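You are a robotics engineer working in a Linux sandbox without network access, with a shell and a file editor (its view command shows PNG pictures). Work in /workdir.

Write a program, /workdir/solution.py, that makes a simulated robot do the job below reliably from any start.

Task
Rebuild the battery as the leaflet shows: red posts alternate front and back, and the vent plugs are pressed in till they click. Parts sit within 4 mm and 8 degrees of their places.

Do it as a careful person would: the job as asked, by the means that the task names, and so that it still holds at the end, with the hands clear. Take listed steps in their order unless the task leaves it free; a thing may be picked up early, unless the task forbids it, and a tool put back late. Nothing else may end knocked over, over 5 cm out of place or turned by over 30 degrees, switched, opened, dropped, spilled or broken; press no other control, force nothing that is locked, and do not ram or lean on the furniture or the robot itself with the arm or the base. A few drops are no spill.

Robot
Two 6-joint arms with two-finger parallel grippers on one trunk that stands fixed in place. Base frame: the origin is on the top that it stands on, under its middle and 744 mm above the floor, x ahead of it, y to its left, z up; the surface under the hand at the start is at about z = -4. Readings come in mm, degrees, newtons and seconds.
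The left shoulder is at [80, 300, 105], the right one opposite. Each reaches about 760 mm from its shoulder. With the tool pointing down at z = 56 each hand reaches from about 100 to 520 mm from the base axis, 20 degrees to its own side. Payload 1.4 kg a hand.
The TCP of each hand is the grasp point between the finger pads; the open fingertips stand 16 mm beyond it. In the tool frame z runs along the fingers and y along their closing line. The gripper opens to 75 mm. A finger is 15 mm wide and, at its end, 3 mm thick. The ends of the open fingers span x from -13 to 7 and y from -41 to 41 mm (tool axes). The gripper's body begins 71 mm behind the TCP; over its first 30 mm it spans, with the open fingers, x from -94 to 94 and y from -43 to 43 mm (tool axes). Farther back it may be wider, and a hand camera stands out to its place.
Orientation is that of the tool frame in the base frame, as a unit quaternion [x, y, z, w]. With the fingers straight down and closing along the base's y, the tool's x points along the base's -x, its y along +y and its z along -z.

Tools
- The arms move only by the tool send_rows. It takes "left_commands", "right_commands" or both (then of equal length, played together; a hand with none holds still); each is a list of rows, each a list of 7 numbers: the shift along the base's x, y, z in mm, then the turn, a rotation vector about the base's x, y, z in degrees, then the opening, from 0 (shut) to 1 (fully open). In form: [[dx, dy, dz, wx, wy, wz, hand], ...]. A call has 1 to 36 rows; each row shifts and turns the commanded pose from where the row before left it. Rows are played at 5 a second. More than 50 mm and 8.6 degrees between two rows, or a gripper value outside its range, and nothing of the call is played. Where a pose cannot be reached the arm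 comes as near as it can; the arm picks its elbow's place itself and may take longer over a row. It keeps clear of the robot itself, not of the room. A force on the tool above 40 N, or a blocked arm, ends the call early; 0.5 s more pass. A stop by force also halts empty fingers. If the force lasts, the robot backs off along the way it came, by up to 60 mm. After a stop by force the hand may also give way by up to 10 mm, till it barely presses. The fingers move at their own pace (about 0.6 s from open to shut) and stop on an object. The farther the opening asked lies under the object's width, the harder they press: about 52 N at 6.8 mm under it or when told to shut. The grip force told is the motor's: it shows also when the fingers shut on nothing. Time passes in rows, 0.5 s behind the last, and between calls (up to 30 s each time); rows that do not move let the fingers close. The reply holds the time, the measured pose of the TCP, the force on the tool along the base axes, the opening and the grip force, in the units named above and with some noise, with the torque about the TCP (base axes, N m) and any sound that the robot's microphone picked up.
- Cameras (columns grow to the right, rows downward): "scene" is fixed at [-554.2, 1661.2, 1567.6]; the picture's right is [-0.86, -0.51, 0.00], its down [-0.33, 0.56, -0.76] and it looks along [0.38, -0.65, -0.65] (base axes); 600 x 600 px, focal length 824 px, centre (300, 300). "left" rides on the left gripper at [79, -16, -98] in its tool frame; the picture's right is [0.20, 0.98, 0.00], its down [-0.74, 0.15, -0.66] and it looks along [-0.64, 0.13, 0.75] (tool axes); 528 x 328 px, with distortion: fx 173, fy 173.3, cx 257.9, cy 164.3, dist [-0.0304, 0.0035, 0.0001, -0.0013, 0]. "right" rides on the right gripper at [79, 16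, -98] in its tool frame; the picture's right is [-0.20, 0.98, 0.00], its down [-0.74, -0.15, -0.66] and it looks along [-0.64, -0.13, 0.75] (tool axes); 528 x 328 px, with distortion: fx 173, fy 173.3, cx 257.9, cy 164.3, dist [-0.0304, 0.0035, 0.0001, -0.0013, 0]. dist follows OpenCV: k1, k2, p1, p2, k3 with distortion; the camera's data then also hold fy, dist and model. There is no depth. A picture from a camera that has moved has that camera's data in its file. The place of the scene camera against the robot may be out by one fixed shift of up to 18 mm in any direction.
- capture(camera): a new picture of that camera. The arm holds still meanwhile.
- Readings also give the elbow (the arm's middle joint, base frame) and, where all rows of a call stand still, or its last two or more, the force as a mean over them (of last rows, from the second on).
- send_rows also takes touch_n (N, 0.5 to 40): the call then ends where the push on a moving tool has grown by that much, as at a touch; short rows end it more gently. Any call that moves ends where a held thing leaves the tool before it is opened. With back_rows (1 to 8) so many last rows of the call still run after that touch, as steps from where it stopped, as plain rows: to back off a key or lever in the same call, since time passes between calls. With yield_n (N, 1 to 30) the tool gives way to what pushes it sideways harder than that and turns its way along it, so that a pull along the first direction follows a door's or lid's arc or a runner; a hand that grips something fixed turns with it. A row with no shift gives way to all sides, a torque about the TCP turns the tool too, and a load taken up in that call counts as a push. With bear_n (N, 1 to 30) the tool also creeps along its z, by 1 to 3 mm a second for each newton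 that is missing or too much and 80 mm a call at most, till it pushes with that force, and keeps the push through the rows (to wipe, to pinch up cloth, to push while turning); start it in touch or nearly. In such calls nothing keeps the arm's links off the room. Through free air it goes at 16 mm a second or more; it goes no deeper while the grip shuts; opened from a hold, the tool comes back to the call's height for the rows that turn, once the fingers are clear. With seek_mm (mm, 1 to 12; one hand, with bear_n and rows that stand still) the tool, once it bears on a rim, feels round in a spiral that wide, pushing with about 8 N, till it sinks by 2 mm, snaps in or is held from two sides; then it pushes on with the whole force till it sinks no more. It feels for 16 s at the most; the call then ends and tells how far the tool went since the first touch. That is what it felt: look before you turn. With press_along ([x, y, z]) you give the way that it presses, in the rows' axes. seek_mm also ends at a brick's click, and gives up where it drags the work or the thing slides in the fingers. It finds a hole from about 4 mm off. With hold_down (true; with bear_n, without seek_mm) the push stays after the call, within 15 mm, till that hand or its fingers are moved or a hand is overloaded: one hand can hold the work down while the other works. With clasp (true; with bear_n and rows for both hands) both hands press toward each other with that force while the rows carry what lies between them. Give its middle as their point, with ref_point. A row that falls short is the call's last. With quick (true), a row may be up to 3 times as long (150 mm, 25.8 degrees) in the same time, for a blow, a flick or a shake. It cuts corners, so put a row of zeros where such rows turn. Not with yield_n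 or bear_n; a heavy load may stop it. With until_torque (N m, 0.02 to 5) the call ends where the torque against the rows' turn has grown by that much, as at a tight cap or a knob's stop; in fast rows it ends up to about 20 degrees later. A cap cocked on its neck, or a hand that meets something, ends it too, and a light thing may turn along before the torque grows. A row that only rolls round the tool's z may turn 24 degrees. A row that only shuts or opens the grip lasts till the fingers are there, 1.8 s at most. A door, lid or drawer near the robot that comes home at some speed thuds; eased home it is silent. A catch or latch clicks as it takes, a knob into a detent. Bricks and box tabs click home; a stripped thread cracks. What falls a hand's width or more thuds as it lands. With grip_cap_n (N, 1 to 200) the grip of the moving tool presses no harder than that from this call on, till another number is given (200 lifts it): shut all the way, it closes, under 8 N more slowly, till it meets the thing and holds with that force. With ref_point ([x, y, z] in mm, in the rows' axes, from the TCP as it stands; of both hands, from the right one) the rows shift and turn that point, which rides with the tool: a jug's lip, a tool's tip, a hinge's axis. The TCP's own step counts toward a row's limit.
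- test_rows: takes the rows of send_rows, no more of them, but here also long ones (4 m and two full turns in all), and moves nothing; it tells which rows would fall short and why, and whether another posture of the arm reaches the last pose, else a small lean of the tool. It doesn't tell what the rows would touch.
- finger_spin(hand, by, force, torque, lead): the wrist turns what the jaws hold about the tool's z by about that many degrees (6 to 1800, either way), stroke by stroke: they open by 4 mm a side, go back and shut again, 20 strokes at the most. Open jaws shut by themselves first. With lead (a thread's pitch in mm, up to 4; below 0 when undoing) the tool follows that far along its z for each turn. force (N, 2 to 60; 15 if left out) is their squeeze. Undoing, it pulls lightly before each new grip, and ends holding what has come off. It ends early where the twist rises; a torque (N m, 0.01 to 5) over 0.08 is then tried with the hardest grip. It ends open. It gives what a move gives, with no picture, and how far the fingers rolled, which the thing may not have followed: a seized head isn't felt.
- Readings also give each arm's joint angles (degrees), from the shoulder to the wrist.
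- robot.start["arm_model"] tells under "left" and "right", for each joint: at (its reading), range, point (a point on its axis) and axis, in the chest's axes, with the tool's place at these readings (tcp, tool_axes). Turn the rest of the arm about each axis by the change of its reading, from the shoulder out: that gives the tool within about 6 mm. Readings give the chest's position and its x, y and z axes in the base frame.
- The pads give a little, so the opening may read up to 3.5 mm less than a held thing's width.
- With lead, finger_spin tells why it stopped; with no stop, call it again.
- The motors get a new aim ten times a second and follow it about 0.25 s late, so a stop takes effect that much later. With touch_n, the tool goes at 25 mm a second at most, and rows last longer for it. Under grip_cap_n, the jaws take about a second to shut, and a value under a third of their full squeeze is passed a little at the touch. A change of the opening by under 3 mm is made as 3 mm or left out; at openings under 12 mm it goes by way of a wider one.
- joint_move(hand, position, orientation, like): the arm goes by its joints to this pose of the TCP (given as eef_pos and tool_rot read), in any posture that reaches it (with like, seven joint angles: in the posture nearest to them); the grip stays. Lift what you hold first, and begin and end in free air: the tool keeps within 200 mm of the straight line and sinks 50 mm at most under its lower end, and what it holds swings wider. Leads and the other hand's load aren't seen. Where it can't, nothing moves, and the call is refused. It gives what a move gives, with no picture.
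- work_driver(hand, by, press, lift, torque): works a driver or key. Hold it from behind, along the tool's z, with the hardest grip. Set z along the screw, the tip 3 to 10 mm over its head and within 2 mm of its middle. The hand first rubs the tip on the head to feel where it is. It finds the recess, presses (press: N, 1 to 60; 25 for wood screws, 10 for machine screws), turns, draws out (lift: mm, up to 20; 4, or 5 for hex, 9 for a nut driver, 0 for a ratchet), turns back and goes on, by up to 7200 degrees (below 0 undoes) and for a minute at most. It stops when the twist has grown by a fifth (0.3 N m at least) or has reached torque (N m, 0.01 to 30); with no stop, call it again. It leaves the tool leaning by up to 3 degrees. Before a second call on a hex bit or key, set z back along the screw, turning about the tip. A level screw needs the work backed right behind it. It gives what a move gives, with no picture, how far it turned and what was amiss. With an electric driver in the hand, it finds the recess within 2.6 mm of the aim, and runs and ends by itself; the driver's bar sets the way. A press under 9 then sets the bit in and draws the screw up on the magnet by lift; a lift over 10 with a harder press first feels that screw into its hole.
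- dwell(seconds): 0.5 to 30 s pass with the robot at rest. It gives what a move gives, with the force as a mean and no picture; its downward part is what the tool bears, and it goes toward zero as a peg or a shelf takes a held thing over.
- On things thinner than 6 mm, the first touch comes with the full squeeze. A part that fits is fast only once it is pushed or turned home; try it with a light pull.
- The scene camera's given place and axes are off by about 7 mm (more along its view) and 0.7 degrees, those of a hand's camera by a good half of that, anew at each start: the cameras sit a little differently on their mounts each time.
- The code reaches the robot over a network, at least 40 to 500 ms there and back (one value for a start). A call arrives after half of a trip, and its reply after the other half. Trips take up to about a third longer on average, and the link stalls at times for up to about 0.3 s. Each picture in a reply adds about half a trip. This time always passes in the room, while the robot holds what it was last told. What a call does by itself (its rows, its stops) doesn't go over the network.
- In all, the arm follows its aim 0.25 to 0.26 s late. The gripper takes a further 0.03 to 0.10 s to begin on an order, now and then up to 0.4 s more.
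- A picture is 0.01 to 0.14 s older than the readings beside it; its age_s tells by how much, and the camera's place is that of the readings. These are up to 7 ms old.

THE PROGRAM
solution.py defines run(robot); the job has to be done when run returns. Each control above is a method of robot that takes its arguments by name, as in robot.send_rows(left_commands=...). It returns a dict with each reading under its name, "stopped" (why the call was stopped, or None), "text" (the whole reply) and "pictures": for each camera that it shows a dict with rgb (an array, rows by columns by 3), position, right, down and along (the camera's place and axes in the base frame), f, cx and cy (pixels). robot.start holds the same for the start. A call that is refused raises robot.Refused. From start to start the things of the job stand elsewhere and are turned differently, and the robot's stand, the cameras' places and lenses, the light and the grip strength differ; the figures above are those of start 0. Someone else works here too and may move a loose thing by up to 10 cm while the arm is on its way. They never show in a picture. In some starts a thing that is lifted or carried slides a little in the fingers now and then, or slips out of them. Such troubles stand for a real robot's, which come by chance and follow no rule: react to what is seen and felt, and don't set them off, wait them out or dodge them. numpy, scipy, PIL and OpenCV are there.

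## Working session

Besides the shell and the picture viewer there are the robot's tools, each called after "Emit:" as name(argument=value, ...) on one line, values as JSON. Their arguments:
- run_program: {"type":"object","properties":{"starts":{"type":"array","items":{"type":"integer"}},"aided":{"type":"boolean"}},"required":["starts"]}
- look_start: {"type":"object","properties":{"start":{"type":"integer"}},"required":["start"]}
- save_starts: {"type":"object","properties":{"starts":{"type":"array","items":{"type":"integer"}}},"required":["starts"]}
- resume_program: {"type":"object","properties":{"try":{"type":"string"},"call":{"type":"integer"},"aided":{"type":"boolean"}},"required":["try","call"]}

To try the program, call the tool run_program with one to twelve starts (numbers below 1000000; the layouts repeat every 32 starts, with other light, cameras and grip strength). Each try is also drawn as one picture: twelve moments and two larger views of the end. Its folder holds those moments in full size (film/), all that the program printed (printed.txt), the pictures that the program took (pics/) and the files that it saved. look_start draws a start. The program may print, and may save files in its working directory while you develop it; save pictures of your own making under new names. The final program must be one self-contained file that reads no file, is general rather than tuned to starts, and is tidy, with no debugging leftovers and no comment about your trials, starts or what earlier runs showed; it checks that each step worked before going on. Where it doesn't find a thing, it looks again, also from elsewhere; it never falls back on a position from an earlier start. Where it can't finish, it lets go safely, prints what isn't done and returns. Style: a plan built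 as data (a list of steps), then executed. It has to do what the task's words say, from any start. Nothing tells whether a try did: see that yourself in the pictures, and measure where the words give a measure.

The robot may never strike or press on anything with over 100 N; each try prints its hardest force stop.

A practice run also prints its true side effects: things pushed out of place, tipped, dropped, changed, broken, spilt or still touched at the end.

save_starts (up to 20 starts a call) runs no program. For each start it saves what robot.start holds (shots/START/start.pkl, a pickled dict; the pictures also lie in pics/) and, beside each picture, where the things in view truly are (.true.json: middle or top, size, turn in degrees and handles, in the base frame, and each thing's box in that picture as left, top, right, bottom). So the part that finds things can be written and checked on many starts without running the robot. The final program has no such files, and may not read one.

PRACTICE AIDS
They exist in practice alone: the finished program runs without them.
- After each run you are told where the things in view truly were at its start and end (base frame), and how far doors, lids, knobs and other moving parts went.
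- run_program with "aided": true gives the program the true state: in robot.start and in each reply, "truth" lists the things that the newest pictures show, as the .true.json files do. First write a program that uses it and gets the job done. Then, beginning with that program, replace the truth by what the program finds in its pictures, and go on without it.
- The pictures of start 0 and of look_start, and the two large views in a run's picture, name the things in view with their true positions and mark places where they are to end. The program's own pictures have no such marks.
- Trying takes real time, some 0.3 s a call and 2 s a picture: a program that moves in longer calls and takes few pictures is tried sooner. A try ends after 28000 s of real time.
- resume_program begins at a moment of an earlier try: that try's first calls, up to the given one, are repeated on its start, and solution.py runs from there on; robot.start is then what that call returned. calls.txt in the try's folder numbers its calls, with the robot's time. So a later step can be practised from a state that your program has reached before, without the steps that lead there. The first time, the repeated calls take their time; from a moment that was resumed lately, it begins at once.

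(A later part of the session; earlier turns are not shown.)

```bash
cd /workdir/dev; cat src/e_fit.py src/g_world.py
```

```text
# --------------------------------------------------------------------------------------------------
# Fitting shapes to pictures
# --------------------------------------------------------------------------------------------------


@dataclass(eq=False)
class Thing:
    shape: Shape
    pose: np.ndarray
    score: float = 0.0
    failures: list = field(default_factory=list)

    @property
    def place(self):
        return self.pose[:3, 3]


def in_sight(view, points, things):
    """Which points (base frame) show in the view, given the things that may stand in the way."""
    eye = view.pose[:3, 3]
    shown = sample(view.clear, view.project(points), cv2.INTER_NEAREST) > 0
    sight, depth = unit(points - eye), norm(points - eye)
    for thing in things:
        centre = thing.place - eye
        along = np.clip(sight @ centre, 0.0, depth)
        near = np.flatnonzero(shown & (norm(sight * along[:, None] - centre) < thing.shape.radius + 1.0))
        if len(near):
            local = apply(inv(thing.pose), np.vstack([eye, points[near]]))
            shown[near] = ~thing.shape.hides(local[0], local[1:])
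    return shown


def silhouette(view, things):
    """The pixels that the things cover."""
    covered = np.zeros_like(view.clear)
    for thing in things:
        for corners in thing.shape.hulls:
            corners = apply(thing.pose, corners)
            if ((corners - view.pose[:3, 3]) @ view.pose[:3, 2]).min() > 5.0:
                cv2.fillConvexPoly(covered, cv2.convexHull(np.round(view.project(corners)).astype(np.int32)), 1)
    return cv2.dilate(covered, np.ones((3, 3)))


def edge_clues(view, thing, others, spread, limit):
    """For the thing's visible edge points: how they move across the edge (px) with its pose, and the
    offsets and strengths of the likeliest edges that the picture shows near each."""
    points, tangents, outward, colours, darker = thing.shape.outline(apply(inv(thing.pose), [view.pose[:3, 3]])[0])
    rot = thing.pose[:3, :3]
    points = apply(thing.pose, points)
    pick = np.flatnonzero(in_sight(view, points, [thing, *others]))
    pick = pick[np.unique(np.linspace(0, len(pick) - 1, min(limit, len(pick))).astype(int))]
    if len(pick) < 4:
        return None
    points, colours, darker = points[pick], colours[pick], darker[pick]
    steps = np.stack([0 * points, tangents[pick] @ rot.T, unit(outward[pick]) @ rot.T, *(0 * points + a for a in np.eye(3))])
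    moved = view.project(points + 0.1 * steps)
    pixels, moved = moved[0], 10.0 * (moved[1:] - moved[0])
    along = unit(moved[0])
    across = along[:, ::-1] * [1, -1]
    across *= np.where(np.sum(across * moved[1], 1) < 0, -1, 1)[:, None]
    by_shift = np.sum(moved[2:] * across, 2).T
    slopes = np.hstack([by_shift, np.radians(np.cross(points - thing.place, by_shift))])

    reaches = np.clip(2.5 * norm(slopes @ spread), 2.0, 24.0) + 2.0
    reach = np.percentile(reaches, 95)
    pitch = 0.5 if reach < 9.0 else 1.0
    offsets = np.arange(-round(reach / pitch), round(reach / pitch) + 1) * pitch
    lines = pixels[:, None] + offsets[:, None] * across[:, None]
    profile = np.mean([sample(view.rgb, lines + side * along[:, None]) for side in (-0.8, 0.0, 0.8)], 0, np.float32)
    change = ndimage.gaussian_filter1d(profile, 0.55 / pitch, axis=1, order=1, mode="nearest") / pitch
    lighter = change.mean(2)
    steepness = np.sqrt(lighter ** 2 + 1.5 * np.sum((change - lighter[..., None]) ** 2, 2))
    before, here, after = steepness[:, :-2], steepness[:, 1:-1], steepness[:, 2:]
    peak = (here > before) & (here >= after) & (sample(view.clear, lines[:, 1:-1], cv2.INTER_NEAREST) > 0)
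    row, column = np.nonzero(peak)
    inside = profile[row, np.maximum(column + 1 - round(1.5 / pitch), 0)]
    match = colour_classes(inside, view.light)[np.arange(len(row)), colours[row]]
    contrast = (here[peak] / (1.5 + 0.03 * profile[row, column + 1].mean(1))) ** 2
    strength = np.zeros_like(here)
    strength[peak] = (contrast / (1.0 + contrast) * (0.25 + 0.75 * match)
                      * np.where(darker[row] * lighter[row, column + 1] > 0, 0.3, 1.0))
    places = offsets[1:-1] + pitch * np.clip(0.5 * (before - after) / np.minimum(before + after - 2 * here, -1e-6), -1, 1)
    best = np.argsort(-strength / (1.0 + 0.6 * (places / reaches[:, None]) ** 2), axis=1)[:, :5]
    weight = np.minimum(norm(moved[0]) / norm(by_shift), 1.0)
    return slopes, np.take_along_axis(places, best, 1), np.take_along_axis(strength, best, 1), weight


def fit(thing, views, spread, others=(), limit=450):
    """The thing moved to where its edges best meet those in the views, with the share that does as score.

    spread holds the standard deviations of its pose: six in base axes, or the columns of a matrix."""
    spread = np.diag(spread) if np.ndim(spread) == 1 else spread
    found, state = Thing(thing.shape, thing.pose), np.zeros(spread.shape[1])
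    chance = np.random.default_rng(0)
    for share, draws in ((1.0, 500), (0.3, 100), (0.0, 1)):
        clues = [edge_clues(view, found, others, share * spread, max(60, limit // len(views))) for view in views]
        if not any(clues):
            return Thing(thing.shape, thing.pose)
        slopes, places, strengths, weights = (np.concatenate(c).astype(np.float32) for c in zip(*filter(None, clues)))
        slopes = slopes @ spread.astype(np.float32)
        places, strengths = (places + (slopes @ state)[:, None]).T[:, None].astype(np.float32), strengths.T[:, None]
        weights *= min(1.0, 60.0 / weights.sum())

        def agreement(states, blur):
            misses = places - (states @ slopes.T).astype(np.float32)
            return strengths * np.exp(np.maximum(-0.5 * (misses / np.float32(blur)) ** 2, -30.0))

        def merit(states, blur):
            return agreement(states, blur).max(0) @ weights - 0.3 * np.sum(states ** 2, 1)

        blur = float(np.clip(0.45 * share * np.median(norm(slopes)), 0.8, 3.0))
        states = state + share * chance.normal(size=(draws, len(state))) * np.linspace(0, 1.7, draws)[:, None] ** 0.5
        states = states[np.argsort(-merit(states, blur))[:10]]
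        for blur in np.geomspace(blur, 0.6, 9):
            votes = agreement(states, blur)
            aims = np.sum(votes ** 2 * places, 0) / (np.sum(votes ** 2, 0) + 1e-12)
            pulls = (votes.max(0) * weights / blur ** 2)[:, None, :] * slopes.T
            states = np.linalg.solve(pulls @ slopes + 0.6 * np.eye(len(state)), pulls @ aims[..., None])[..., 0]
        state = states[np.argmax(merit(states, 0.8))]
        found = Thing(thing.shape, nudged(thing.pose, spread @ state),
                      float(agreement(state[None], 0.9).max(0)[0] @ weights / weights.sum()))
    return found


def search(thing, views, spread, others=(), good=0.62, starts=8):
    """Like fit, but tried again from poses round about until the score is good, and polished."""
    spread = np.diag(spread) if np.ndim(spread) == 1 else spread
    best, chance = fit(thing, views, spread, others), np.random.default_rng(1)
    for k in range(starts):
        if best.score < good:
            start = nudged(thing.pose, spread @ chance.normal(size=spread.shape[1]) * (0.6 + 0.15 * k))
            best = max(best, fit(Thing(thing.shape, start), views, spread, others), key=lambda each: each.score)
    return max(best, fit(best, views, 0.5 * spread, others), key=lambda each: each.score - 0.03 * (each is best))


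def colour_match(thing, views, others=()):
    """The share of the thing's visible skin that has the right colour, each colour weighing alike."""
    skin = thing.shape.skin
    points, normals = apply(thing.pose, skin[:, :3]), skin[:, 3:6] @ thing.pose[:3, :3].T
    colours, right, seen = skin[:, 6].astype(int), np.zeros(8), np.zeros(8)
    for view in views:
        facing = np.sum(unit(view.pose[:3, 3] - points) * normals, 1)
        pick = np.flatnonzero(facing > 0.15)
        pick = pick[in_sight(view, points[pick], [thing, *others])]
        classes = colour_classes(sample(view.rgb, view.project(points[pick])), view.light)
        right += np.bincount(colours[pick], facing[pick] * classes[np.arange(len(pick)), colours[pick]], 8)
        seen += np.bincount(colours[pick], facing[pick], 8)
    return float(np.sum(right / np.sqrt(seen + 1e-6)) / max(np.sqrt(seen).sum(), 1.0))



class World:
    """What is on the bench: the known things and the distance to everything else."""

    FAR, SQUEEZE = 72.0, 7.0

    def __init__(self, things, heights):
        self.things, self.heights = things, heights
        cell, back = Votes.CELL, round(self.FAR / Votes.CELL)
        self.field, squares = np.zeros((125,) + heights.shape, np.int8), []
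        for level, layer in enumerate(self.field):
            solid = heights >= cell * max(level, 1)
            outside, inside = (cell * cv2.distanceTransform(np.uint8(each), cv2.DIST_L2, 5) - 1.5 for each in (~solid, solid))
            squares = [np.clip(outside, 0.0, self.FAR) ** 2] + squares[:back]
            nearest = np.min([each + (cell * down) ** 2 for down, each in enumerate(squares)], 0)
            layer[:] = np.where(solid, -np.minimum(np.minimum(inside, heights - cell * level), self.FAR), np.sqrt(nearest))

    def distance(self, points):
        cubes = np.round((points - np.append(AREA[0], 0.0)) / Votes.CELL).astype(int)
        return self.field.ravel()[np.clip(cubes, 0, np.array(self.field.shape[::-1]) - 1) @ self.field.strides[::-1]]

    def room(self, points, wanted, without=()):
        """For each set of points (n x m x 3): the least by which they have more room than wanted (up to 10 mm)."""
        room = np.minimum(np.minimum(self.distance(points) - wanted, 4.0 * (points[..., 2] - wanted)), 10.0).min(1)
        low, high = (points - wanted[:, None]).min(1), (points + wanted[:, None]).max(1)
        for thing in self.things:
            shape = thing.shape
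            near = np.flatnonzero((norm(np.clip(thing.place, low, high) - thing.place) < shape.radius + room) & (room > -self.SQUEEZE))
            if len(near) and thing not in without:
                local = apply(inv(thing.pose), points[near])
                boxed = norm(local - np.clip(local, shape.low, shape.high))
                which, point = np.nonzero(boxed - wanted < room[near, None])
                if len(which):
                    distance = np.maximum(shape.distance(local[which, point]), np.where(boxed > 0, boxed, -9.0)[which, point])
                    np.minimum.at(room, near[which], distance - wanted[point])
        return room


def lattice(low, high, spacing):
    """Points on the surface of a box."""
    steps = [np.linspace(a, b, int(np.ceil(abs(b - a) / spacing)) + 1) for a, b in zip(low, high)]
    points = np.stack(np.meshgrid(*steps), -1).reshape(-1, 3)
    return points[(np.isclose(points, low) | np.isclose(points, high)).any(1)]


def gripper_hull(opening):
    """Points on the gripper in tool axes, each with the room that it needs (n x 4)."""
    pieces = []
    for z in (14.0, 10.0, 5.0, 0.0, -7.0, -15.0, -24.0, -34.0, -44.0, -54.0):
        back, front, thickness = (np.interp(-z, -FINGER[:, 0], FINGER[:, k]) for k in (1, 2, 3))
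        ring = lattice((back, opening / 2, z), (front, opening / 2 + thickness, z), 8.0 - 0.25 * z)
        pieces += [(ring * [1, side, 1], 1.8 - 0.07 * z) for side in (-1, 1)]
    pieces += [(lattice((-87, -34, -76), (0, 34, -76), 18.0), 16.0), (lattice((-82, -10, -98), (-82, 10, -98), 20.0), 20.0),
               (lattice((-44, 0, -150), (-44, 0, -110), 20.0), 36.0), (lattice((0, 0, -120), (60, 0, -120), 20.0), 22.0),
               (lattice((86, -17, -110), (86, 17, -110), 20.0), 27.0)]
    return np.vstack([np.column_stack([points, np.full(len(points), room)]) for points, room in pieces])
```

```bash
cd /workdir/dev; cat src/f_scene.py
```

```text
# --------------------------------------------------------------------------------------------------
# Finding the parts and the obstacles
# --------------------------------------------------------------------------------------------------


class Votes:
    """For each small cube of space over an area: the share of the views that show each colour there."""

    CELL, REACH = 3.0, 450.0

    def __init__(self, views, area, top, known=()):
        self.corner = np.append(area[0], self.CELL / 2)
        self.size = np.append(np.ceil((area[1] - area[0]) / self.CELL), top / self.CELL).astype(int)
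        packed = np.zeros(self.size[::-1], np.uint64)
        for view in views[-85:]:
            self._add(view, view.clear & ~silhouette(view, known), packed)
        self.percent = packed[..., None].view(np.uint8)
        self.seen = self.percent[..., ANY] // 3
        for layer in self.percent:
            layer[:] = 100.0 * layer / np.maximum(layer[..., ANY:], 9)
            layer[..., ANY] -= np.minimum(layer[..., GREEN] + layer[..., WOOD], layer[..., ANY])
        self.places = np.mgrid[:self.size[0], :self.size[1]].T * self.CELL + area[0]
        bare = ndimage.binary_opening(self.percent[1, ..., GREEN] + self.percent[1, ..., WOOD] > 55, iterations=2)
        in_reach = np.min([norm(self.places - arm_base(hand)[:2]) for hand in SIDE], 0) < 780.0
        self.worth_a_look = (ndimage.distance_transform_edt(~bare) * self.CELL < 90.0) & in_reach
        self.floor = np.zeros(bare.shape)
        for case in (thing for thing in known if thing.shape is CASE):
            local = (self.places - case.place[:2]) @ case.pose[:2, :2]
            self.floor[(np.abs(local) < CASE.high[:2]).all(-1)] = CASE_HEIGHT + 5.0

    def _add(self, view, clear, packed):
        """Adds up to three votes a colour; the eight counts of a cube are the bytes of one number."""
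        height, width = view.clear.shape
        lens = np.array([[view.focal[0], 0, width / 2 + 12], [0, view.focal[1], height / 2], [0, 0, 1]])
        camera = lens @ inv(view.pose)[:3]
        u, v = np.meshgrid(np.arange(width + 24.0), np.arange(height))
        rays = np.stack([u, v, 1 + 0 * u], -1) @ inv(camera[:, :3]).T
        pixels = view.project(view.pose[:3, 3] + rays).astype(np.float32)
        classes = colour_classes(cv2.remap(view.rgb, pixels, None, cv2.INTER_LINEAR), view.light)
        classes[..., GREY] *= 1.0 - np.maximum(classes[..., WHITE], 0.6 * classes[..., BLACK])
        classes[..., ANY] = 1.0
        usable = cv2.remap(clear, pixels, None, cv2.INTER_NEAREST) * (rays[..., 2] < -0.1)
        ballots = np.ascontiguousarray((3 * classes + 0.5).astype(np.uint8) * usable[..., None]).view(np.float64)
        low, high = (np.clip(self.index(view.pose[:3, 3] + way), 0, self.size) for way in (-self.REACH, self.REACH))
        for level in range(min(self.size[2], self.index(view.pose[:3, 3])[2] - 5) if (high > low).all() else 0):
            origin = np.append(self.corner + self.CELL * np.array([low[0], low[1], level]), 1.0)
            packed[level, low[1]:high[1], low[0]:high[0]] += cv2.warpPerspective(
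                ballots, np.column_stack([self.CELL * camera[:, :2], camera @ origin]), (high - low)[:2].tolist(),
                flags=cv2.INTER_NEAREST | cv2.WARP_INVERSE_MAP).view(np.uint64)

    def index(self, points):
        return np.round((points - self.corner) / self.CELL).astype(int)

    def cubes(self, points):
        return np.clip(self.index(points), 0, self.size - 1) @ self.percent.strides[2::-1]

    def blobs(self, colour, width, top, least):
        """Places, clearest first, where a patch of the colour about so wide stands out below the top."""
        cells = 2 * round(width / self.CELL / 2) - 1
        share = self.percent[:round((top + self.floor.max()) / self.CELL), :, :, colour].astype(np.int16)
        contrast = np.array([cv2.blur(layer, (cells, cells)) - cv2.blur(layer, (3 * cells + 4,) * 2) for layer in 10 * share])
        contrast = ndimage.uniform_filter1d(contrast, 3, axis=0)
        peaks = (contrast == ndimage.maximum_filter(contrast, (9, cells + 2, cells + 2))) & (contrast > 1000 * least)
        heights = self.CELL * np.arange(len(peaks))[:, None, None]
        peaks &= self.worth_a_look & (heights >= self.floor) & (heights < self.floor + top)
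        found = []
        for place in (np.argwhere(peaks)[:, ::-1] * self.CELL + self.corner)[np.argsort(-contrast[peaks])]:
            if all(norm(place - other) > 0.8 * width for other in found):
                found.append(place)
        return found

    def likeness(self, shape, poses, probes):
        """How well, at each pose, the colours end where the shape's skin is."""
        colours = np.where(probes[:, 6] == BLACK, ANY, probes[:, 6]).astype(int)
        points, normals = apply(poses, probes[:, :3]), probes[:, 3:6] @ poses[:, :3, :3].transpose(0, 2, 1)
        weights = ramp(normals[..., 2], -0.7, -0.3) / np.bincount(colours)[colours] ** 0.8
        inside, outside = self.cubes(points - 1.5 * normals), self.cubes(points + 5.0 * normals)
        percent = self.percent.ravel()
        contrast = 0.01 * percent[inside + colours] - 0.003 * percent[outside + colours] - 0.004 * percent[outside + ANY]
        column, row, _ = np.clip(self.index(poses[:, :3, 3]), 0, self.size - 1).T
        lowest = points[..., 2].min(1) - self.floor[row, column]
        return np.sum(contrast * weights, 1) / weights.sum(1) - 0.03 * np.maximum(np.abs(lowest - 9.0) - 10.0, 0.0)


@dataclass(frozen=True)
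class Kind:
    """A kind of part: a mark by which it is spotted, and the ways in which it can rest."""
    name: str
    count: int
    colour: int
    mark: tuple
    mark_width: float
    mark_top: float
    rests: tuple
    lean: float


STANDING, ON_FACE, ON_SIDE = (np.eye(3),), tuple(turn(1, [90.0, -90.0])), tuple(turn(0, [90.0, -90.0]))
ANY_WAY_UP = tuple(turn(0, [0.0, 180.0, 90.0, 50.0, 135.0]))
KINDS = {
    CASE: Kind("case", 1, BLACK, (0.0, 0.0, 0.0), 70.0, 100.0, STANDING, 0.0),
    LID: Kind("lid", 1, GREY, (0.0, 0.0, -3.0), 70.0, 45.0, STANDING, 5.0),
    PACK: Kind("plate pack", 6, RED, (0.0, POST_OFFSET, 19.0), 12.0, 105.0, STANDING + ON_FACE + ON_SIDE, 12.0),
    PLUG: Kind("vent plug", 6, YELLOW, (0.0, 0.0, 3.0), 14.0, 60.0, ANY_WAY_UP, 6.0),
    COVER: Kind("plus cover", 1, RED, (0.0, 0.0, 0.0), 14.0, 60.0, ANY_WAY_UP, 6.0),
    LINK: Kind("link", 5, GREY, (0.0, 0.0, 0.0), 12.0, 30.0, STANDING + ON_SIDE[:1], 4.0),
}


def likely_poses(votes, shape, mark_place):
    """For each way of resting, the pose with its mark near this place that suits the votes best."""
    kind, chance = KINDS[shape], np.random.default_rng(0)
    rarity = np.bincount(shape.skin[:, 6].astype(int))[shape.skin[:, 6].astype(int)] ** -0.6
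    probes = shape.skin[chance.choice(len(rarity), min(len(rarity), 130), False, rarity / rarity.sum())]
    spread = np.array([0.3 * kind.mark_width] * 2 + [4.0, kind.lean, kind.lean, 12.0])
    if shape is CASE:
        spread[2], mark_place = 0.0, np.append(mark_place[:2], CASE_HEIGHT)
    found = []
    for rest in kind.rests:
        marks = pose(turn(2, np.arange(0.0, 360.0, 10.0)) @ rest, mark_place)
        for scale in (1.0, 1.0, 0.7, 0.45, 0.25, 0.12):
            marks = np.vstack([marks, nudged(marks[np.arange(100) % len(marks)], scale * spread * chance.normal(size=(100, 6)))])
            poses = marks @ shift(*-np.array(kind.mark))
            scores = votes.likeness(shape, poses, probes)
            marks = marks[np.argsort(-scores)[:round(10 * scale)]]
            if scores.max() < 0.15 and shape is not CASE:
                break
        found.append(Thing(shape, poses[np.argmax(scores)], scores.max()))
    return found


def nearest_views(views, place, count, things=()):
    """The nearest views that show the place, from as different directions as may be."""
    views = [view for view in views if in_sight(view, place[None], things)[0]]
    sights = np.array([view.pose[:3, 3] - place for view in views]).reshape(-1, 3)
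    cost, chosen = norm(sights), []
    for _ in range(min(count, len(views))):
        best = np.argmin(cost)
        chosen.append(views[best])
        cost = cost + 150.0 * ramp(-angle_between(unit(sights), unit(sights[best])), -25.0, 0.0)
        cost[best] = np.inf
    return chosen


def refined(thing, views, others, doubt=1.0):
    """The thing fitted to the views, coarsely and then finely, and scored by its edges and colours."""
    lean = KINDS[thing.shape].lean
    spread = np.array([3.0, 3.0, 3.0 + 0.04 * thing.shape.radius, 0.6 * lean, 0.6 * lean, 6.0])
    if thing.shape is CASE:
        spread[2:5] = 0.01
    for share in (doubt, 0.5):
        thing = fit(thing, views, share * spread, others)
    sunk = -apply(thing.pose, thing.shape.skin[:, :3])[:, 2].min()
    thing.score *= min(1.0, 0.3 + colour_match(thing, views, others)) * (1.0 - 0.3 * ramp(sunk, 1.5, 6.0))
    return thing


def upended(thing):
    """The same plug or cover, the other way up."""
    middle = shift(z=4.2 * (thing.shape is PLUG))
    return Thing(thing.shape, thing.pose @ middle @ pose(turn(0, 180.0)) @ inv(middle), thing.score)


def hollowness(cover, views, others):
    """How surely the cover's lower end looks open (above 0) or closed: whether its middle is darker than its rim."""
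    spokes, evidence = turn(2, np.arange(0.0, 360.0, 30.0))[..., 0], 0.0
    points = apply(cover.pose, np.vstack([2.5 * spokes, 7.0 * spokes]) - 10.6 * UP)
    for view in views:
        sight = view.pose[:3, 3] - points[0]
        if unit(sight) @ -cover.pose[:3, 2] > 0.3 and in_sight(view, points, others).all():
            middle, rim = np.median(np.log(sample(view.rgb, view.project(points))[:, 0] + 6.0).reshape(2, -1), 1)
            evidence += (rim - middle - 0.1) * (sight @ cover.pose[:3, 2] / norm(sight) ** 2) ** 2
    return evidence


def right_way_up(thing, views, others):
    """A plug or cover as fitted, or upended if that suits the views better."""
    if thing.shape is COVER:
        return max(thing, upended(thing), key=lambda cover: hollowness(cover, views, others))
    if thing.shape is PLUG:
        other = refined(upended(thing), views, others, 0.5)
        return other if other.score > refined(thing, views, others, 0.5).score + 0.04 else thing
    return thing


def overlap(a, b):
    """Whether one thing's middle lies in the other."""
    return any(one.shape.distance(apply(inv(one.pose), [other.place]))[0] < 4.0 for one, other in ((a, b), (b, a)))


def find_parts(votes, views, shape, count, known):
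    """Up to count parts of this shape that the views show, the surest first, apart from the known things."""
    kind = KINDS[shape]
    guesses = [likely_poses(votes, shape, place) for place in votes.blobs(kind.colour, kind.mark_width, kind.mark_top, 0.2)[:120]]
    guesses = sorted((guess for each in guesses for guess in each if guess.score > max(g.score for g in each) - 0.15),
                     key=lambda guess: -guess.score)
    tried, found, spots = [], [], 0
    for guess in guesses:
        alike = [other for other in tried if norm(other.place - guess.place) < 0.6 * shape.radius]
        if len(alike) >= 5 or (not alike and spots >= count + 4) or any(overlap(guess, other) for other in known):
            continue
        spots += not alike
        tried.append(guess)
        found.append(refined(guess, nearest_views(views, guess.place, 8, known), known))
        found[-1].lk = guess.score  #DEV
    kept = []
    for thing in sorted(found, key=lambda thing: -thing.score):
        if thing.score > 0.3 and not any(overlap(thing, other) for other in known + kept):
            kept.append(right_way_up(thing, nearest_views(views, thing.place, 12, known), known))
    return kept[:count + 2]


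def wall_behind(votes):
    """The direction in which the wall lies, and how far off: the bench's far edge."""
    bench = ndimage.binary_opening(votes.percent[0, ..., GREEN] > 55, iterations=3)
    edge = votes.places[bench & ~np.roll(bench, -1, 1)]
    ways = turn(2, np.arange(-25.0, 25.1, 0.25))[:, :2, 0]
    counts = np.array([np.histogram(edge @ way, np.arange(640.0, 820.0, 2.0))[0] for way in ways], float)
    best, step = np.unravel_index(np.argmax(ndimage.gaussian_filter1d(counts, 1.0)), counts.shape)
    return ways[best], 642.0 + 2.0 * step


def leaflet_heights(votes):
    """The height of the wall and of the leaflets that lean back before it, at each of the votes' places."""
    backward, far = wall_behind(votes)
    axes = np.array([backward, [-backward[1], backward[0]]])
    first = np.array([far - 264.0, -1200.0])
    grid = np.moveaxis(np.mgrid[:100, :800], 0, -1) * votes.CELL + first
    bare = np.uint8(votes.percent[0, ..., GREEN] + votes.percent[0, ..., WOOD] > 25)
    cubes = (grid @ axes - votes.corner[:2]) / votes.CELL
    solid = 1 - sample(cv2.medianBlur(bare, 3), cubes, cv2.INTER_NEAREST)
    solid[:22] &= sample(votes.seen[0], cubes[:22], cv2.INTER_NEAREST) >= 2
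    solid[32:] = ndimage.binary_closing(solid[45:80].mean(0) > 0.7, np.ones(9))
    solid = cv2.morphologyEx(cv2.morphologyEx(solid, cv2.MORPH_OPEN, np.ones((3, 9))), cv2.MORPH_CLOSE, np.ones((25, 1)))
    solid = cv2.morphologyEx(solid, cv2.MORPH_OPEN, np.ones((41, 41)))
    heights = np.float32(np.minimum(2.2 * votes.CELL * np.cumsum(solid, 0), 290.0))
    local = (votes.places @ axes.T - first) / votes.CELL
    return np.where(votes.places @ backward > far + 5.0, 999.0, sample(heights, local[..., ::-1], cv2.INTER_NEAREST))


def obstacle_heights(votes):
    """The height of everything but the known parts, at each of the votes' places."""
    heights, rising = np.zeros(votes.places.shape[:2], np.float32), True
    for level, (percent, seen) in enumerate(zip(votes.percent, votes.seen)):
        bare = 0.01 * percent[..., GREEN] + 0.01 * percent[..., WOOD] * (level > 1)
        rising = rising & (bare * seen < np.maximum(1.4, 0.22 * seen)) & (seen >= 2)
        heights += votes.CELL * rising
    heights, leaflets = ndimage.grey_opening(heights, (2, 2)), leaflet_heights(votes)
    heights[ndimage.binary_dilation(leaflets > 0)] = 0.0
    heights[(votes.places[..., 0] < 60.0) & (norm(votes.places) > 60.0)] = 0.0
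    # Seen from above, a small flat thing looks like a mound: it is only as high as it is near its rim.
    labels = ndimage.label(heights > 12.0)[0]
    rim = ndimage.distance_transform_cdt(labels > 0) == 3
    for thing in (labels == label for label in np.unique(labels[rim])):
        if thing.sum() < 1500 and votes.percent[2, ..., RED][thing].mean() < 25:
            heights[thing] = np.minimum(heights[thing], np.percentile(heights[rim & thing], 25))
    wood = ndimage.binary_opening((votes.percent[2, ..., WOOD] > 60) & (leaflets == 0))
    pieces = ndimage.label(wood)[0]
    heights[wood & (np.bincount(pieces.ravel())[pieces] < 150)] = 13.0
    for hand in SIDE:
        plate = np.abs(votes.places - arm_base(hand)[:2]) < [48.0, 114.0]
        heights[plate.all(-1) & (votes.percent[0, ..., GREEN] < 30)] = 20.0
        heights[norm(votes.places - arm_base(hand)[:2]) < 36.0] = 75.0
    heights[norm(votes.places - [-12.0, 0.0]) < 36.0] = 999.0
    return np.maximum(heights, leaflets)
```

```bash
cd /workdir/dev; cat src/h_plan.py src/i_steps.py
```

```text
# --------------------------------------------------------------------------------------------------
# Choosing grips and routes
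# --------------------------------------------------------------------------------------------------


@dataclass(eq=False)
class Grip:
    """A way to hold a part: the tool's pose in the part's axes when it is taken and when it is put
    down, and the opening before and in the hold. The poses differ where the part turns in the fingers."""
    tool: np.ndarray
    final: np.ndarray
    opening: float
    width: float
    cost: float
    hinged: bool


def pinches(point, closings, tilts, depths, width, spare, cost=0.0, lean=0.0, twist=0.0, hinged=False):
    """Grips at a point of a part. The fingers close along lines of these headings, are tilted so far
    from the part's top and reach so deep beyond the point; the first depth is the best. Shutting them
    takes out any lean and twists the part; a hinged part can then tilt further between them."""
    def tool(closing, askew, tilt, depth):
        return pose(turn(2, closing - 90.0) @ turn(0, askew) @ turn(1, tilt) @ TOOL_DOWN, point) @ shift(z=depth - FINGER[0, 0])

    return [Grip(tool(closing + flip, lean, tilt, depth), tool(closing + flip + twist, 0.0, final, depth),
                 width + spare, width, cost + 1.5 * rank + abs(tilt - final) / 40.0, hinged)
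            for closing in closings for flip in (0.0, 180.0) for rank, depth in enumerate(depths) for tilt in tilts
            for final in ({np.sign(tilt) * min(abs(tilt), most) for most in (-25, 0, 25, 50)} if hinged else [tilt])]


def fan(widest, step):
    return np.arange(-widest, min(widest + 1.0, 180.0), step)


def pack_grips():
    grips = pinches((0, 0, 6), [0], fan(60, 10), (8, 3), 23.0, 16.0)
    grips += pinches((0, 0, -22), [0], fan(180, 20), (8,), 23.0, 16.0, 2.0)
    for side in (-1, 1):
        grips += pinches((0, 22 * side, 6), [0], fan(120, 15), (8,), 23.0, 16.0, 2.5)
    return grips


def post_grips():
    """Grips that hold a pack by one post or both, as in a hinge; low down, the fingers may meet the straps first."""
    clear, low, body = [], [], Shape(50.0)
    body.box((-13.5, -40.0, -56.0), (13.5, 40.0, 24.5), ANY)
    for height, cost in ((40, 4.0), (35, 6.0), (45, 5.0)):
        clear += pinches((0, 0, height), [90], fan(150, 10), (8, 5), 59.0, 13.0, cost, hinged=True)
        for side in (-1, 1):
            for skew in fan(45, 15):
                clear += pinches((0, POST_OFFSET * side, height), [90 + skew], fan(150, 15), (7,), 9.0, 12.0,
                                 cost + 6.0 + abs(skew) / 10, hinged=True)
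    for height in (27, 31, 35):
        low += pinches((0, 0, height), [90], fan(150, 10), (8, 5), 61.5, 10.5, 9.0, hinged=True)
    return unhindered(body, clear) + unhindered(PACK, low)


def lid_grips():
    grips = pinches((0, 0, 7), [0], fan(50, 10), (3.5, 1.5, -0.5), 46.0, 8.0)
    for x in CELLS[2:4]:
        grips += pinches((x, 0, 7), ROUND[2:7], fan(50, 10), (3.5, 1.5, -0.5), 17.0, 8.0, 2.0)
    return grips


def link_grips():
    grips = pinches((0, 0, 0), [0], fan(180, 10), (4, 1.5, -1), 45.0, 9.0)
    for side in (-1, 1):
        for top in (0, 180):
            ring = (side * PITCH / 2, 0, 0)
            grips += pinches(ring, [76, 90, 104], top + fan(40, 10), (4, 1.5, -1), 16.0, 9.0, 2.0)
            for twist in (-20, 20):
                grips += pinches(ring, [90 - 1.9 * twist], top + fan(40, 10), (4, 1.5), 16.0, 9.0, 9.0, twist=twist)
            for lean in (-15, 15):
                grips += pinches(ring, [75, 90, 105], top + fan(30, 15), (2, 0), 16.0, 9.0, 9.0, lean)
    return grips


def round_grips(height, depths):
    grips = pinches((0, 0, height), ROUND[:1], fan(180, 7.5), depths, 17.8, 9.0)
    grips += pinches((0, 0, height), ROUND[1:], fan(180, 15), depths, 17.8, 9.0)
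    for lean in (-20, 20):
        grips += pinches((0, 0, height), ROUND, fan(180, 15), depths[1:], 17.8, 11.0, 9.0, lean)
    return grips


def unhindered(shape, grips):
    """The grips in which the part itself is not in the gripper's way."""
    hulls = {width: gripper_hull(width + 1.0) for width in {(grip.width + grip.opening) / 2 for grip in grips}}
    return [grip for grip in grips for hull in [hulls[(grip.width + grip.opening) / 2]]
            if (shape.distance(apply(grip.tool, hull[:, :3])) > np.maximum(hull[:, 3] - 6.0, 0.3)).all()]


ROUND = np.arange(0.0, 180.0, 22.5)
GRIPS = {PACK: unhindered(PACK, pack_grips()) + post_grips(),
         LID: unhindered(LID, lid_grips()), LINK: unhindered(LINK, link_grips()),
         PLUG: round_grips(4.2, (4.5, 2, -0.5)), COVER: round_grips(3.0, (7, 4, 0))}
ANY_TURN = pose(turn(2, np.arange(0.0, 360.0, 22.5)))
SYMMETRIES = {PACK: ANY_TURN[:1], LID: ANY_TURN[::8], PLUG: ANY_TURN, COVER: ANY_TURN,
              LINK: np.vstack([ANY_TURN[::8], ANY_TURN[::8] @ pose(turn(0, 180.0))])}
RELAY_TILTS = {PACK: (0,), LID: (0,), LINK: (0, 180, 25, -25, 155, -155), PLUG: (0, 90, 115), COVER: (0, 90, 115)}
LIFT = 35.0


def arm_room(world, arm, joints, hull, without):
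    """The room that the arm and the hull (points in tool axes, and the room they need) have to spare."""
    tools, balls = arm.tool_at(joints), arm.calibration.links(joints)
    points, outer = apply(tools, hull[:, :3]), np.flatnonzero(hull[:, 3] > 10.0)[::2]
    room = (norm(points[:, outer, None] - balls[:, None, :7:2]).min(2) - np.minimum(hull[outer, 3], 20.0)).min(1) - 35.0
    points, wanted = np.concatenate([points, balls[:, 10:]], 1), np.append(hull[:, 3], [LINK_RADIUS] * (balls.shape[1] - 10))
    beside = (norm(points[..., :2] - arm_base(arm.hand)[:2] * [1, -1]) - wanted).min(1) - 52.0
    return np.minimum(world.room(points, wanted, without), np.minimum(room, beside))


def posture_costs(arm, tools, tops, openings):
    """How awkward it is to hold the tool so and to raise it to the tops; infinite where that can't be done."""
    tilt, margin = angle_between(tools[..., :3, 2], -UP), np.full(tools.shape[:-2], 8.0)
    able, openings = (tilt < 76.0) & (np.abs(tools[..., 2, 1]) < 0.72), np.broadcast_to(openings, tilt.shape)
    for poses in (tools, tops):
        joints = arm.joints_for(poses[able])
        margin[able] = np.min([joint_margin(joints), fold_margin(arm.hand, joints, openings[able]), margin[able]], 0)
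        able &= margin > 1.5
    return np.where(able, (tilt / 25.0) ** 2 + 0.25 * (8.0 - margin), np.inf)


def crowding_costs(world, arm, tools, tops, openings, without):
    """How tight it is for the gripper at these poses and on its way to the tops; infinite where it won't fit."""
    room, ways = np.full(len(tools), 10.0), difference(tops, tools) if len(tools) else None
    for opening in set(openings):
        hull = gripper_hull(opening)
        for share in (0.0, 0.3, 1.0):
            free = np.flatnonzero(np.equal(openings, opening) & (room > -world.SQUEEZE))
            for batch in (free[k:k + 200] for k in range(0, len(free), 200)):
                joints = arm.joints_for(nudged(tools[batch], share * ways[batch]))
                room[batch] = np.minimum(room[batch], arm_room(world, arm, joints, hull, without))
    return np.where(room > -world.SQUEEZE, 4.0 / (1.0 + np.maximum(room, 0.0)) - 5.0 * np.minimum(room, 0.0), np.inf)


@dataclass
class Move:
    """One part taken from where it is to a goal, in one grip. It enters the goal over the last entry mm.
    While it is off the ground, origin is where it came from."""
    cost: float
    thing: Thing
    arm: Arm
    grip: Grip
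    goal: np.ndarray
    entry: float
    origin: np.ndarray = None


class Planner:
    """Finds the moves that are open for one thing."""

    def __init__(self, world, arms, thing, ignored=(), hinged=False):
        self.world, self.thing, self.without, self.starts = world, thing, (thing, *ignored), []
        self.tipping = hinged and lies(thing)
        every = np.array([grip for grip in GRIPS[thing.shape] if grip.hinged == hinged
                          and (self.tipping or not hinged or np.array_equal(grip.tool, grip.final))])
        poses, openings = thing.pose @ np.array([grip.tool for grip in every]), np.array([grip.opening for grip in every])
        for arm in arms:
            able = np.isfinite(posture_costs(arm, poses, poses, openings))
            if able.any():
                self._add_starts(arm, every[able], poses[able], openings[able])

    def _add_starts(self, arm, grips, tools, openings):
        wished = tipped(self.thing) @ np.array([grip.final for grip in grips]) if self.tipping else lifted(tools, LIFT)
        tops = arm.eased(wished, openings, 1.6)
        costs = posture_costs(arm, tools, tops, openings) + 0.1 * norm(difference(tops, wished))
        costs += [grip.cost for grip in grips]
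        for hand, tool in self.thing.failures:
            steps = difference(tools, tool)
            costs += 1.0 + 8.0 * (hand == arm.hand) * ramp(-norm(steps[:, 3:]) - norm(steps[:, :3]), -50.0, -5.0)
        able = np.isfinite(costs)
        costs[able] += crowding_costs(self.world, arm, tools[able], tops[able], openings[able], self.without)
        able = costs < costs.min() + 18.0
        if able.any():
            self.starts.append((arm, grips[able], costs[able]))

    def moves(self, goals, entry, checks):
        """The best move of each arm to each of these poses, best first."""
        found = []
        for arm, grips, start_costs in self.starts:
            finals = np.array([grip.final for grip in grips])
            short = release_height(self.thing.shape, finals, entry)
            rises, widths = np.maximum(entry + 14.0 - short, 25.0), np.array([grip.width + 5.0 for grip in grips])
            start_costs = start_costs + np.where(short < 42.0, 0.05 * short, np.inf)
            for batch in np.array_split(goals, len(goals) * len(grips) // 8000 + 1):
                tools = lifted(batch[:, None] @ finals, short)
                tops = lifted(tools, rises)
                costs = start_costs + (2.0 if entry else 1.0) * posture_costs(arm, tools, tops, widths)
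                goal, grip = np.nonzero(np.isfinite(costs) & (np.argsort(np.argsort(costs, 1), 1) < checks))
                costs = costs[goal, grip] + crowding_costs(self.world, arm, tools[goal, grip], tops[goal, grip], widths[grip],
                                                           self.without)
                for k in set(goal[np.isfinite(costs)]):
                    best = np.argmin(np.where(goal == k, costs, np.inf))
                    found.append(Move(costs[best], self.thing, arm, grips[grip[best]], batch[k], entry))
        return sorted(found, key=lambda move: move.cost)


def release_height(shape, grips, entry):
    """How far above its seat a part is let go: the fingers don't fit into a cell beside a pack."""
    tips = apply(grips, [(x, 0.0, FINGER[0, 0]) for x in FINGER[0, 1:3]])[..., 2].min(-1)
    return np.maximum(PACK_DEPTH + 2.5 - tips, 0.0) * (shape is PACK and entry > 0)


def elbow_room(world, thing, points):
    """How far points on the bench (... x 3) are from everything but the thing."""
    room = world.distance(points).astype(float)
    for other in world.things:
        if other is not thing:
            local = apply(inv(other.pose), points + 9.0 * UP)
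            room = np.minimum(room, norm(local - np.clip(local, other.shape.low, other.shape.high)))
    return room


def resting_poses(world, thing, rest, near, count=8):
    """Poses in which the thing can be put down on the bare bench in this way, on a few spots near a point."""
    spots = np.mgrid[130:480:20, -520:640:20, 0:1].reshape(3, -1).T.astype(float)
    spots = spots[np.min([norm(spots - arm_base(hand) * [1, 1, 0]) for hand in SIDE], 0) > 170.0]
    room = elbow_room(world, thing, spots)
    costs, found = np.where(room > thing.shape.high[:2].min() + 14.0, norm(spots - near) - 4.0 * room, np.inf), []
    turns, outline = turn(2, np.arange(0.0, 360.0, 30.0)) @ rest, lattice(thing.shape.low, thing.shape.high, 20.0)
    while len(found) < count and np.isfinite(costs.min()):
        spot = spots[np.argmin(costs)]
        poses = pose(turns, spot - UP * (thing.shape.edges[:, :3] @ rest[2]).min())
        poses = poses[elbow_room(world, thing, apply(poses, outline) * [1, 1, 0]).min(1) > 12.0]
        found += [poses] * bool(len(poses))
        costs[norm(spots - spot) < (70.0 if len(poses) else 25.0)] = np.inf
    return np.vstack(found + [np.zeros((0, 4, 4))])


def tilt_to_go(shape, rot):
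    tilt = angle_between(rot[:3, 2], UP)
    return min(tilt, 180.0 - tilt) if shape is LINK else tilt


def lies(pack):
    return tilt_to_go(PACK, pack.pose) > 35.0


def foot_of(pack):
    """A frame, in the pack's axes, at the lowest corner of its foot."""
    corners = np.array([(x, y, PACK.low[2]) for x in (-10.3, 10.3) for y in (-37.8, 37.8)])
    return pose(place=corners[np.argmin(corners @ pack.pose[2, :3])])


def tipped(pack):
    """A lying pack's pose once its posts are raised till it leans by only 30 degrees, its foot trailing."""
    foot, length = foot_of(pack), pack.pose[:3, 2]
    rise = angle_between(length, UP) - 30.0
    step = np.append(0.55 * rise * unit(length * [1, 1, 0]), rise * unit(np.cross(length, UP)))
    return nudged(pack.pose @ foot, step) @ inv(foot)


def relays(world, planner, seat):
    """A few good moves that put the thing down on the bench, no further from upright than it is now.
    A small part that is let go aslant tips onto its nearest face."""
    thing = planner.thing
    for rest in (turn(0, tilt) for tilt in RELAY_TILTS[thing.shape]):
        if tilt_to_go(thing.shape, rest) < tilt_to_go(thing.shape, thing.pose) + 10.0:
            moves = planner.moves(resting_poses(world, thing, rest, 0.7 * seat[:3, 3] + 0.3 * thing.place), 0.0, 6)
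            for _ in range(8):
                if moves:
                    yield moves[0]
                    steps = difference(np.array([move.goal for move in moves]), moves[0].goal)
                    moves = [move for move, step in zip(moves, steps) if norm(step * [1, 1, 1, 2, 2, 2]) > 110.0]


def standing_place(world, move):
    """The move's goal, or a place near it, where the arm can stand the part up as it now sits in the fingers."""
    planner, grip = Planner(world, [], move.thing), replace(move.grip, final=inv(move.arm.held))
    planner.starts.append((move.arm, np.array([grip]), np.zeros(1)))
    moves = [each for each in planner.moves(move.goal[None], 0.0, 1) if each.cost < 10.0]
    moves = moves or planner.moves(resting_poses(world, move.thing, np.eye(3), move.goal[:3, 3], 16), 0.0, 1)
    return (moves + [move])[0].goal


def next_move(world, arms, things, seat, entry):
    """The move that takes one of the things to the seat, or else one after which it can be gripped anew."""
    shape = things[0].shape
    seats, planners = seat @ SYMMETRIES[shape], []
    checks, best, total = 300 // len(seats), None, np.inf
    for thing in things:
        if total > 7.0:
            planners.append(Planner(world, arms, thing))
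            for move in planners[-1].moves(seats, entry, checks)[:1]:
                if move.cost < total:
                    best, total = move, move.cost
    if total > 18.0 and shape is PACK:
        planners += [Planner(world, arms, thing, hinged=True) for thing in things]
    for planner in planners:
        for move in relays(world, planner, seat) if total > 18.0 and planner.starts else ():
            if move.cost + 9.0 < total:
                onward = Planner(world, arms, Thing(shape, move.goal), [move.thing]).moves(seats, entry, checks // 3)
                detour = 30.0 + 0.3 * tilt_to_go(shape, move.goal) + 0.05 * norm(move.goal[:3, 3] - seat[:3, 3])
                cost = move.cost + 3.0 + min([detour] + [each.cost for each in onward])
                if cost < total:
                    best, total = move, cost
    return best


def visible_share(arm, tool, thing, others):
    """How much of the thing's near side the camera sees from this pose of the tool."""
    eye, skin = (tool @ arm.calibration.mount)[:3, 3], thing.shape.skin[::len(thing.shape.skin) // 60 + 1]
    points = apply(thing.pose, skin[:, :3])
    points = np.vstack([eye, points[np.sum((eye - points) * (skin[:, 3:6] @ thing.pose[:3, :3].T), 1) > 0.0]])
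    hidden = np.zeros(len(points) - 1, bool)
    for other in [Thing(gripper_shape(arm.opening), tool), *others]:
        if norm(other.place - thing.place) < 250.0:
            local = apply(inv(other.pose), points)
            hidden |= other.shape.hides(local[0], local[1:])
    end_on = ramp(abs(unit(eye - thing.place) @ thing.pose[:3, 2]), 0.0, 0.75) if thing.shape is COVER else 1.0
    return (1.0 - hidden.mean()) * end_on


def viewpoint(world, arm, thing, wished):
    """A pose of the tool from which the camera sees the thing well: the wished one if that will do."""
    others = [other for other in world.things if other is not thing]
    best, least = wished, 40.0 * (0.7 - visible_share(arm, wished, thing, others))
    if least > 0.0:
        rots = (turn(2, np.arange(0.0, 360.0, 30.0))[:, None] @ turn(1, [0.0, 25.0, -25.0]) @ TOOL_DOWN).reshape(-1, 3, 3)
        tools = arm.eased(np.vstack([pose(rots, wished[:3, 3] + height * UP) for height in (10.0, 90.0)]), arm.opening, 2.0)
        costs = 0.3 * posture_costs(arm, tools, tools, arm.opening) + 0.01 * norm(difference(tools, wished))
        costs += crowding_costs(world, arm, tools, lifted(tools, -8.0), [arm.opening] * len(tools), ())
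        for tool, cost in zip(tools[costs < 12.0], costs[costs < 12.0]):
            cost += 40.0 * (0.7 - visible_share(arm, tool, thing, others))
            if cost < least:
                best, least = tool, cost
    return best


def route(world, arm, end, hull, without):
    """A path from where the arm is to these joint readings, raised as far as it takes to keep clear."""
    hull = hull + [0.0, 0.0, 0.0, 10.0]

    def leg(*stops):
        path = np.vstack([joint_line(a, b, 16.0) for a, b in zip(stops, stops[1:])])
        unfolded = 12.0 * fold_margin(arm.hand, path, max(arm.opening, arm.width)) - 15.0
        room = np.minimum(arm_room(world, arm, path, hull, without), unfolded)
        return len(path) + 0.15 * np.sum((10.0 - room) ** 2), list(stops)

    def higher(joints, height):
        return np.clip(arm.near(lifted(arm.tool_at(joints), height)), JOINT_LOW, JOINT_HIGH) if height else joints

    def climb(joints, share):
        options = (higher(joints, height) for height in (0.0, 45.0, 100.0))
        return [leg(joints, via, via + share * (HIGH - via) * [0, 1, 1, 1, 1, 0]) for via in options]

    best = (np.inf, None)
    for share in (0.0, 0.3, 0.6, 1.0):
        descents = climb(end, share)
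        for up, first in climb(arm.aim, share):
            for down, last in descents:
                if up + down + len(joint_line(first[-1], last[-1], 16.0)) < best[0]:
                    best = min(best, (up + down + leg(first[-1], last[-1])[0], first + last[::-1]), key=lambda each: each[0])
    stops = best[1]
    return np.vstack([joint_line(a, b) for a, b in zip(stops, stops[1:]) if norm(a - b) > 0.2] + [end])


# --------------------------------------------------------------------------------------------------
# The plan
# --------------------------------------------------------------------------------------------------


@dataclass(eq=False)
class Step:
    """One part to fit: its seat in the case's axes, how deep it enters there, and whether it must click."""
    name: str
    shape: Shape
    seat: np.ndarray
    entry: float
    clicks: bool = False


def build_plan():
    """The leaflet's steps. Cell 1 is at the plus end and has its red post in front."""
    plan = [Step(f"plate pack of cell {k + 1}", PACK, pose(turn(2, 180.0 * (k + 1)), (x, 0.0, -PACK_DEPTH)), 85.0)
            for k, x in enumerate(CELLS)]
    plan.append(Step("lid", LID, shift(z=8.0), 26.0))
    plan += [Step(f"link of cells {k + 1} and {k + 2}", LINK, shift(x + PITCH / 2, POST_OFFSET * (-1) ** k, 15.5), 15.5)
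             for k, x in enumerate(CELLS[:-1])]
    plan += [Step(f"vent plug of cell {k + 1}", PLUG, shift(x, 0.0, 22.0), 9.2, True) for k, x in enumerate(CELLS)]
    plan.append(Step("plus terminal cover", COVER, shift(CELLS[0], -POST_OFFSET, 20.5), 15.5))
    return plan
```

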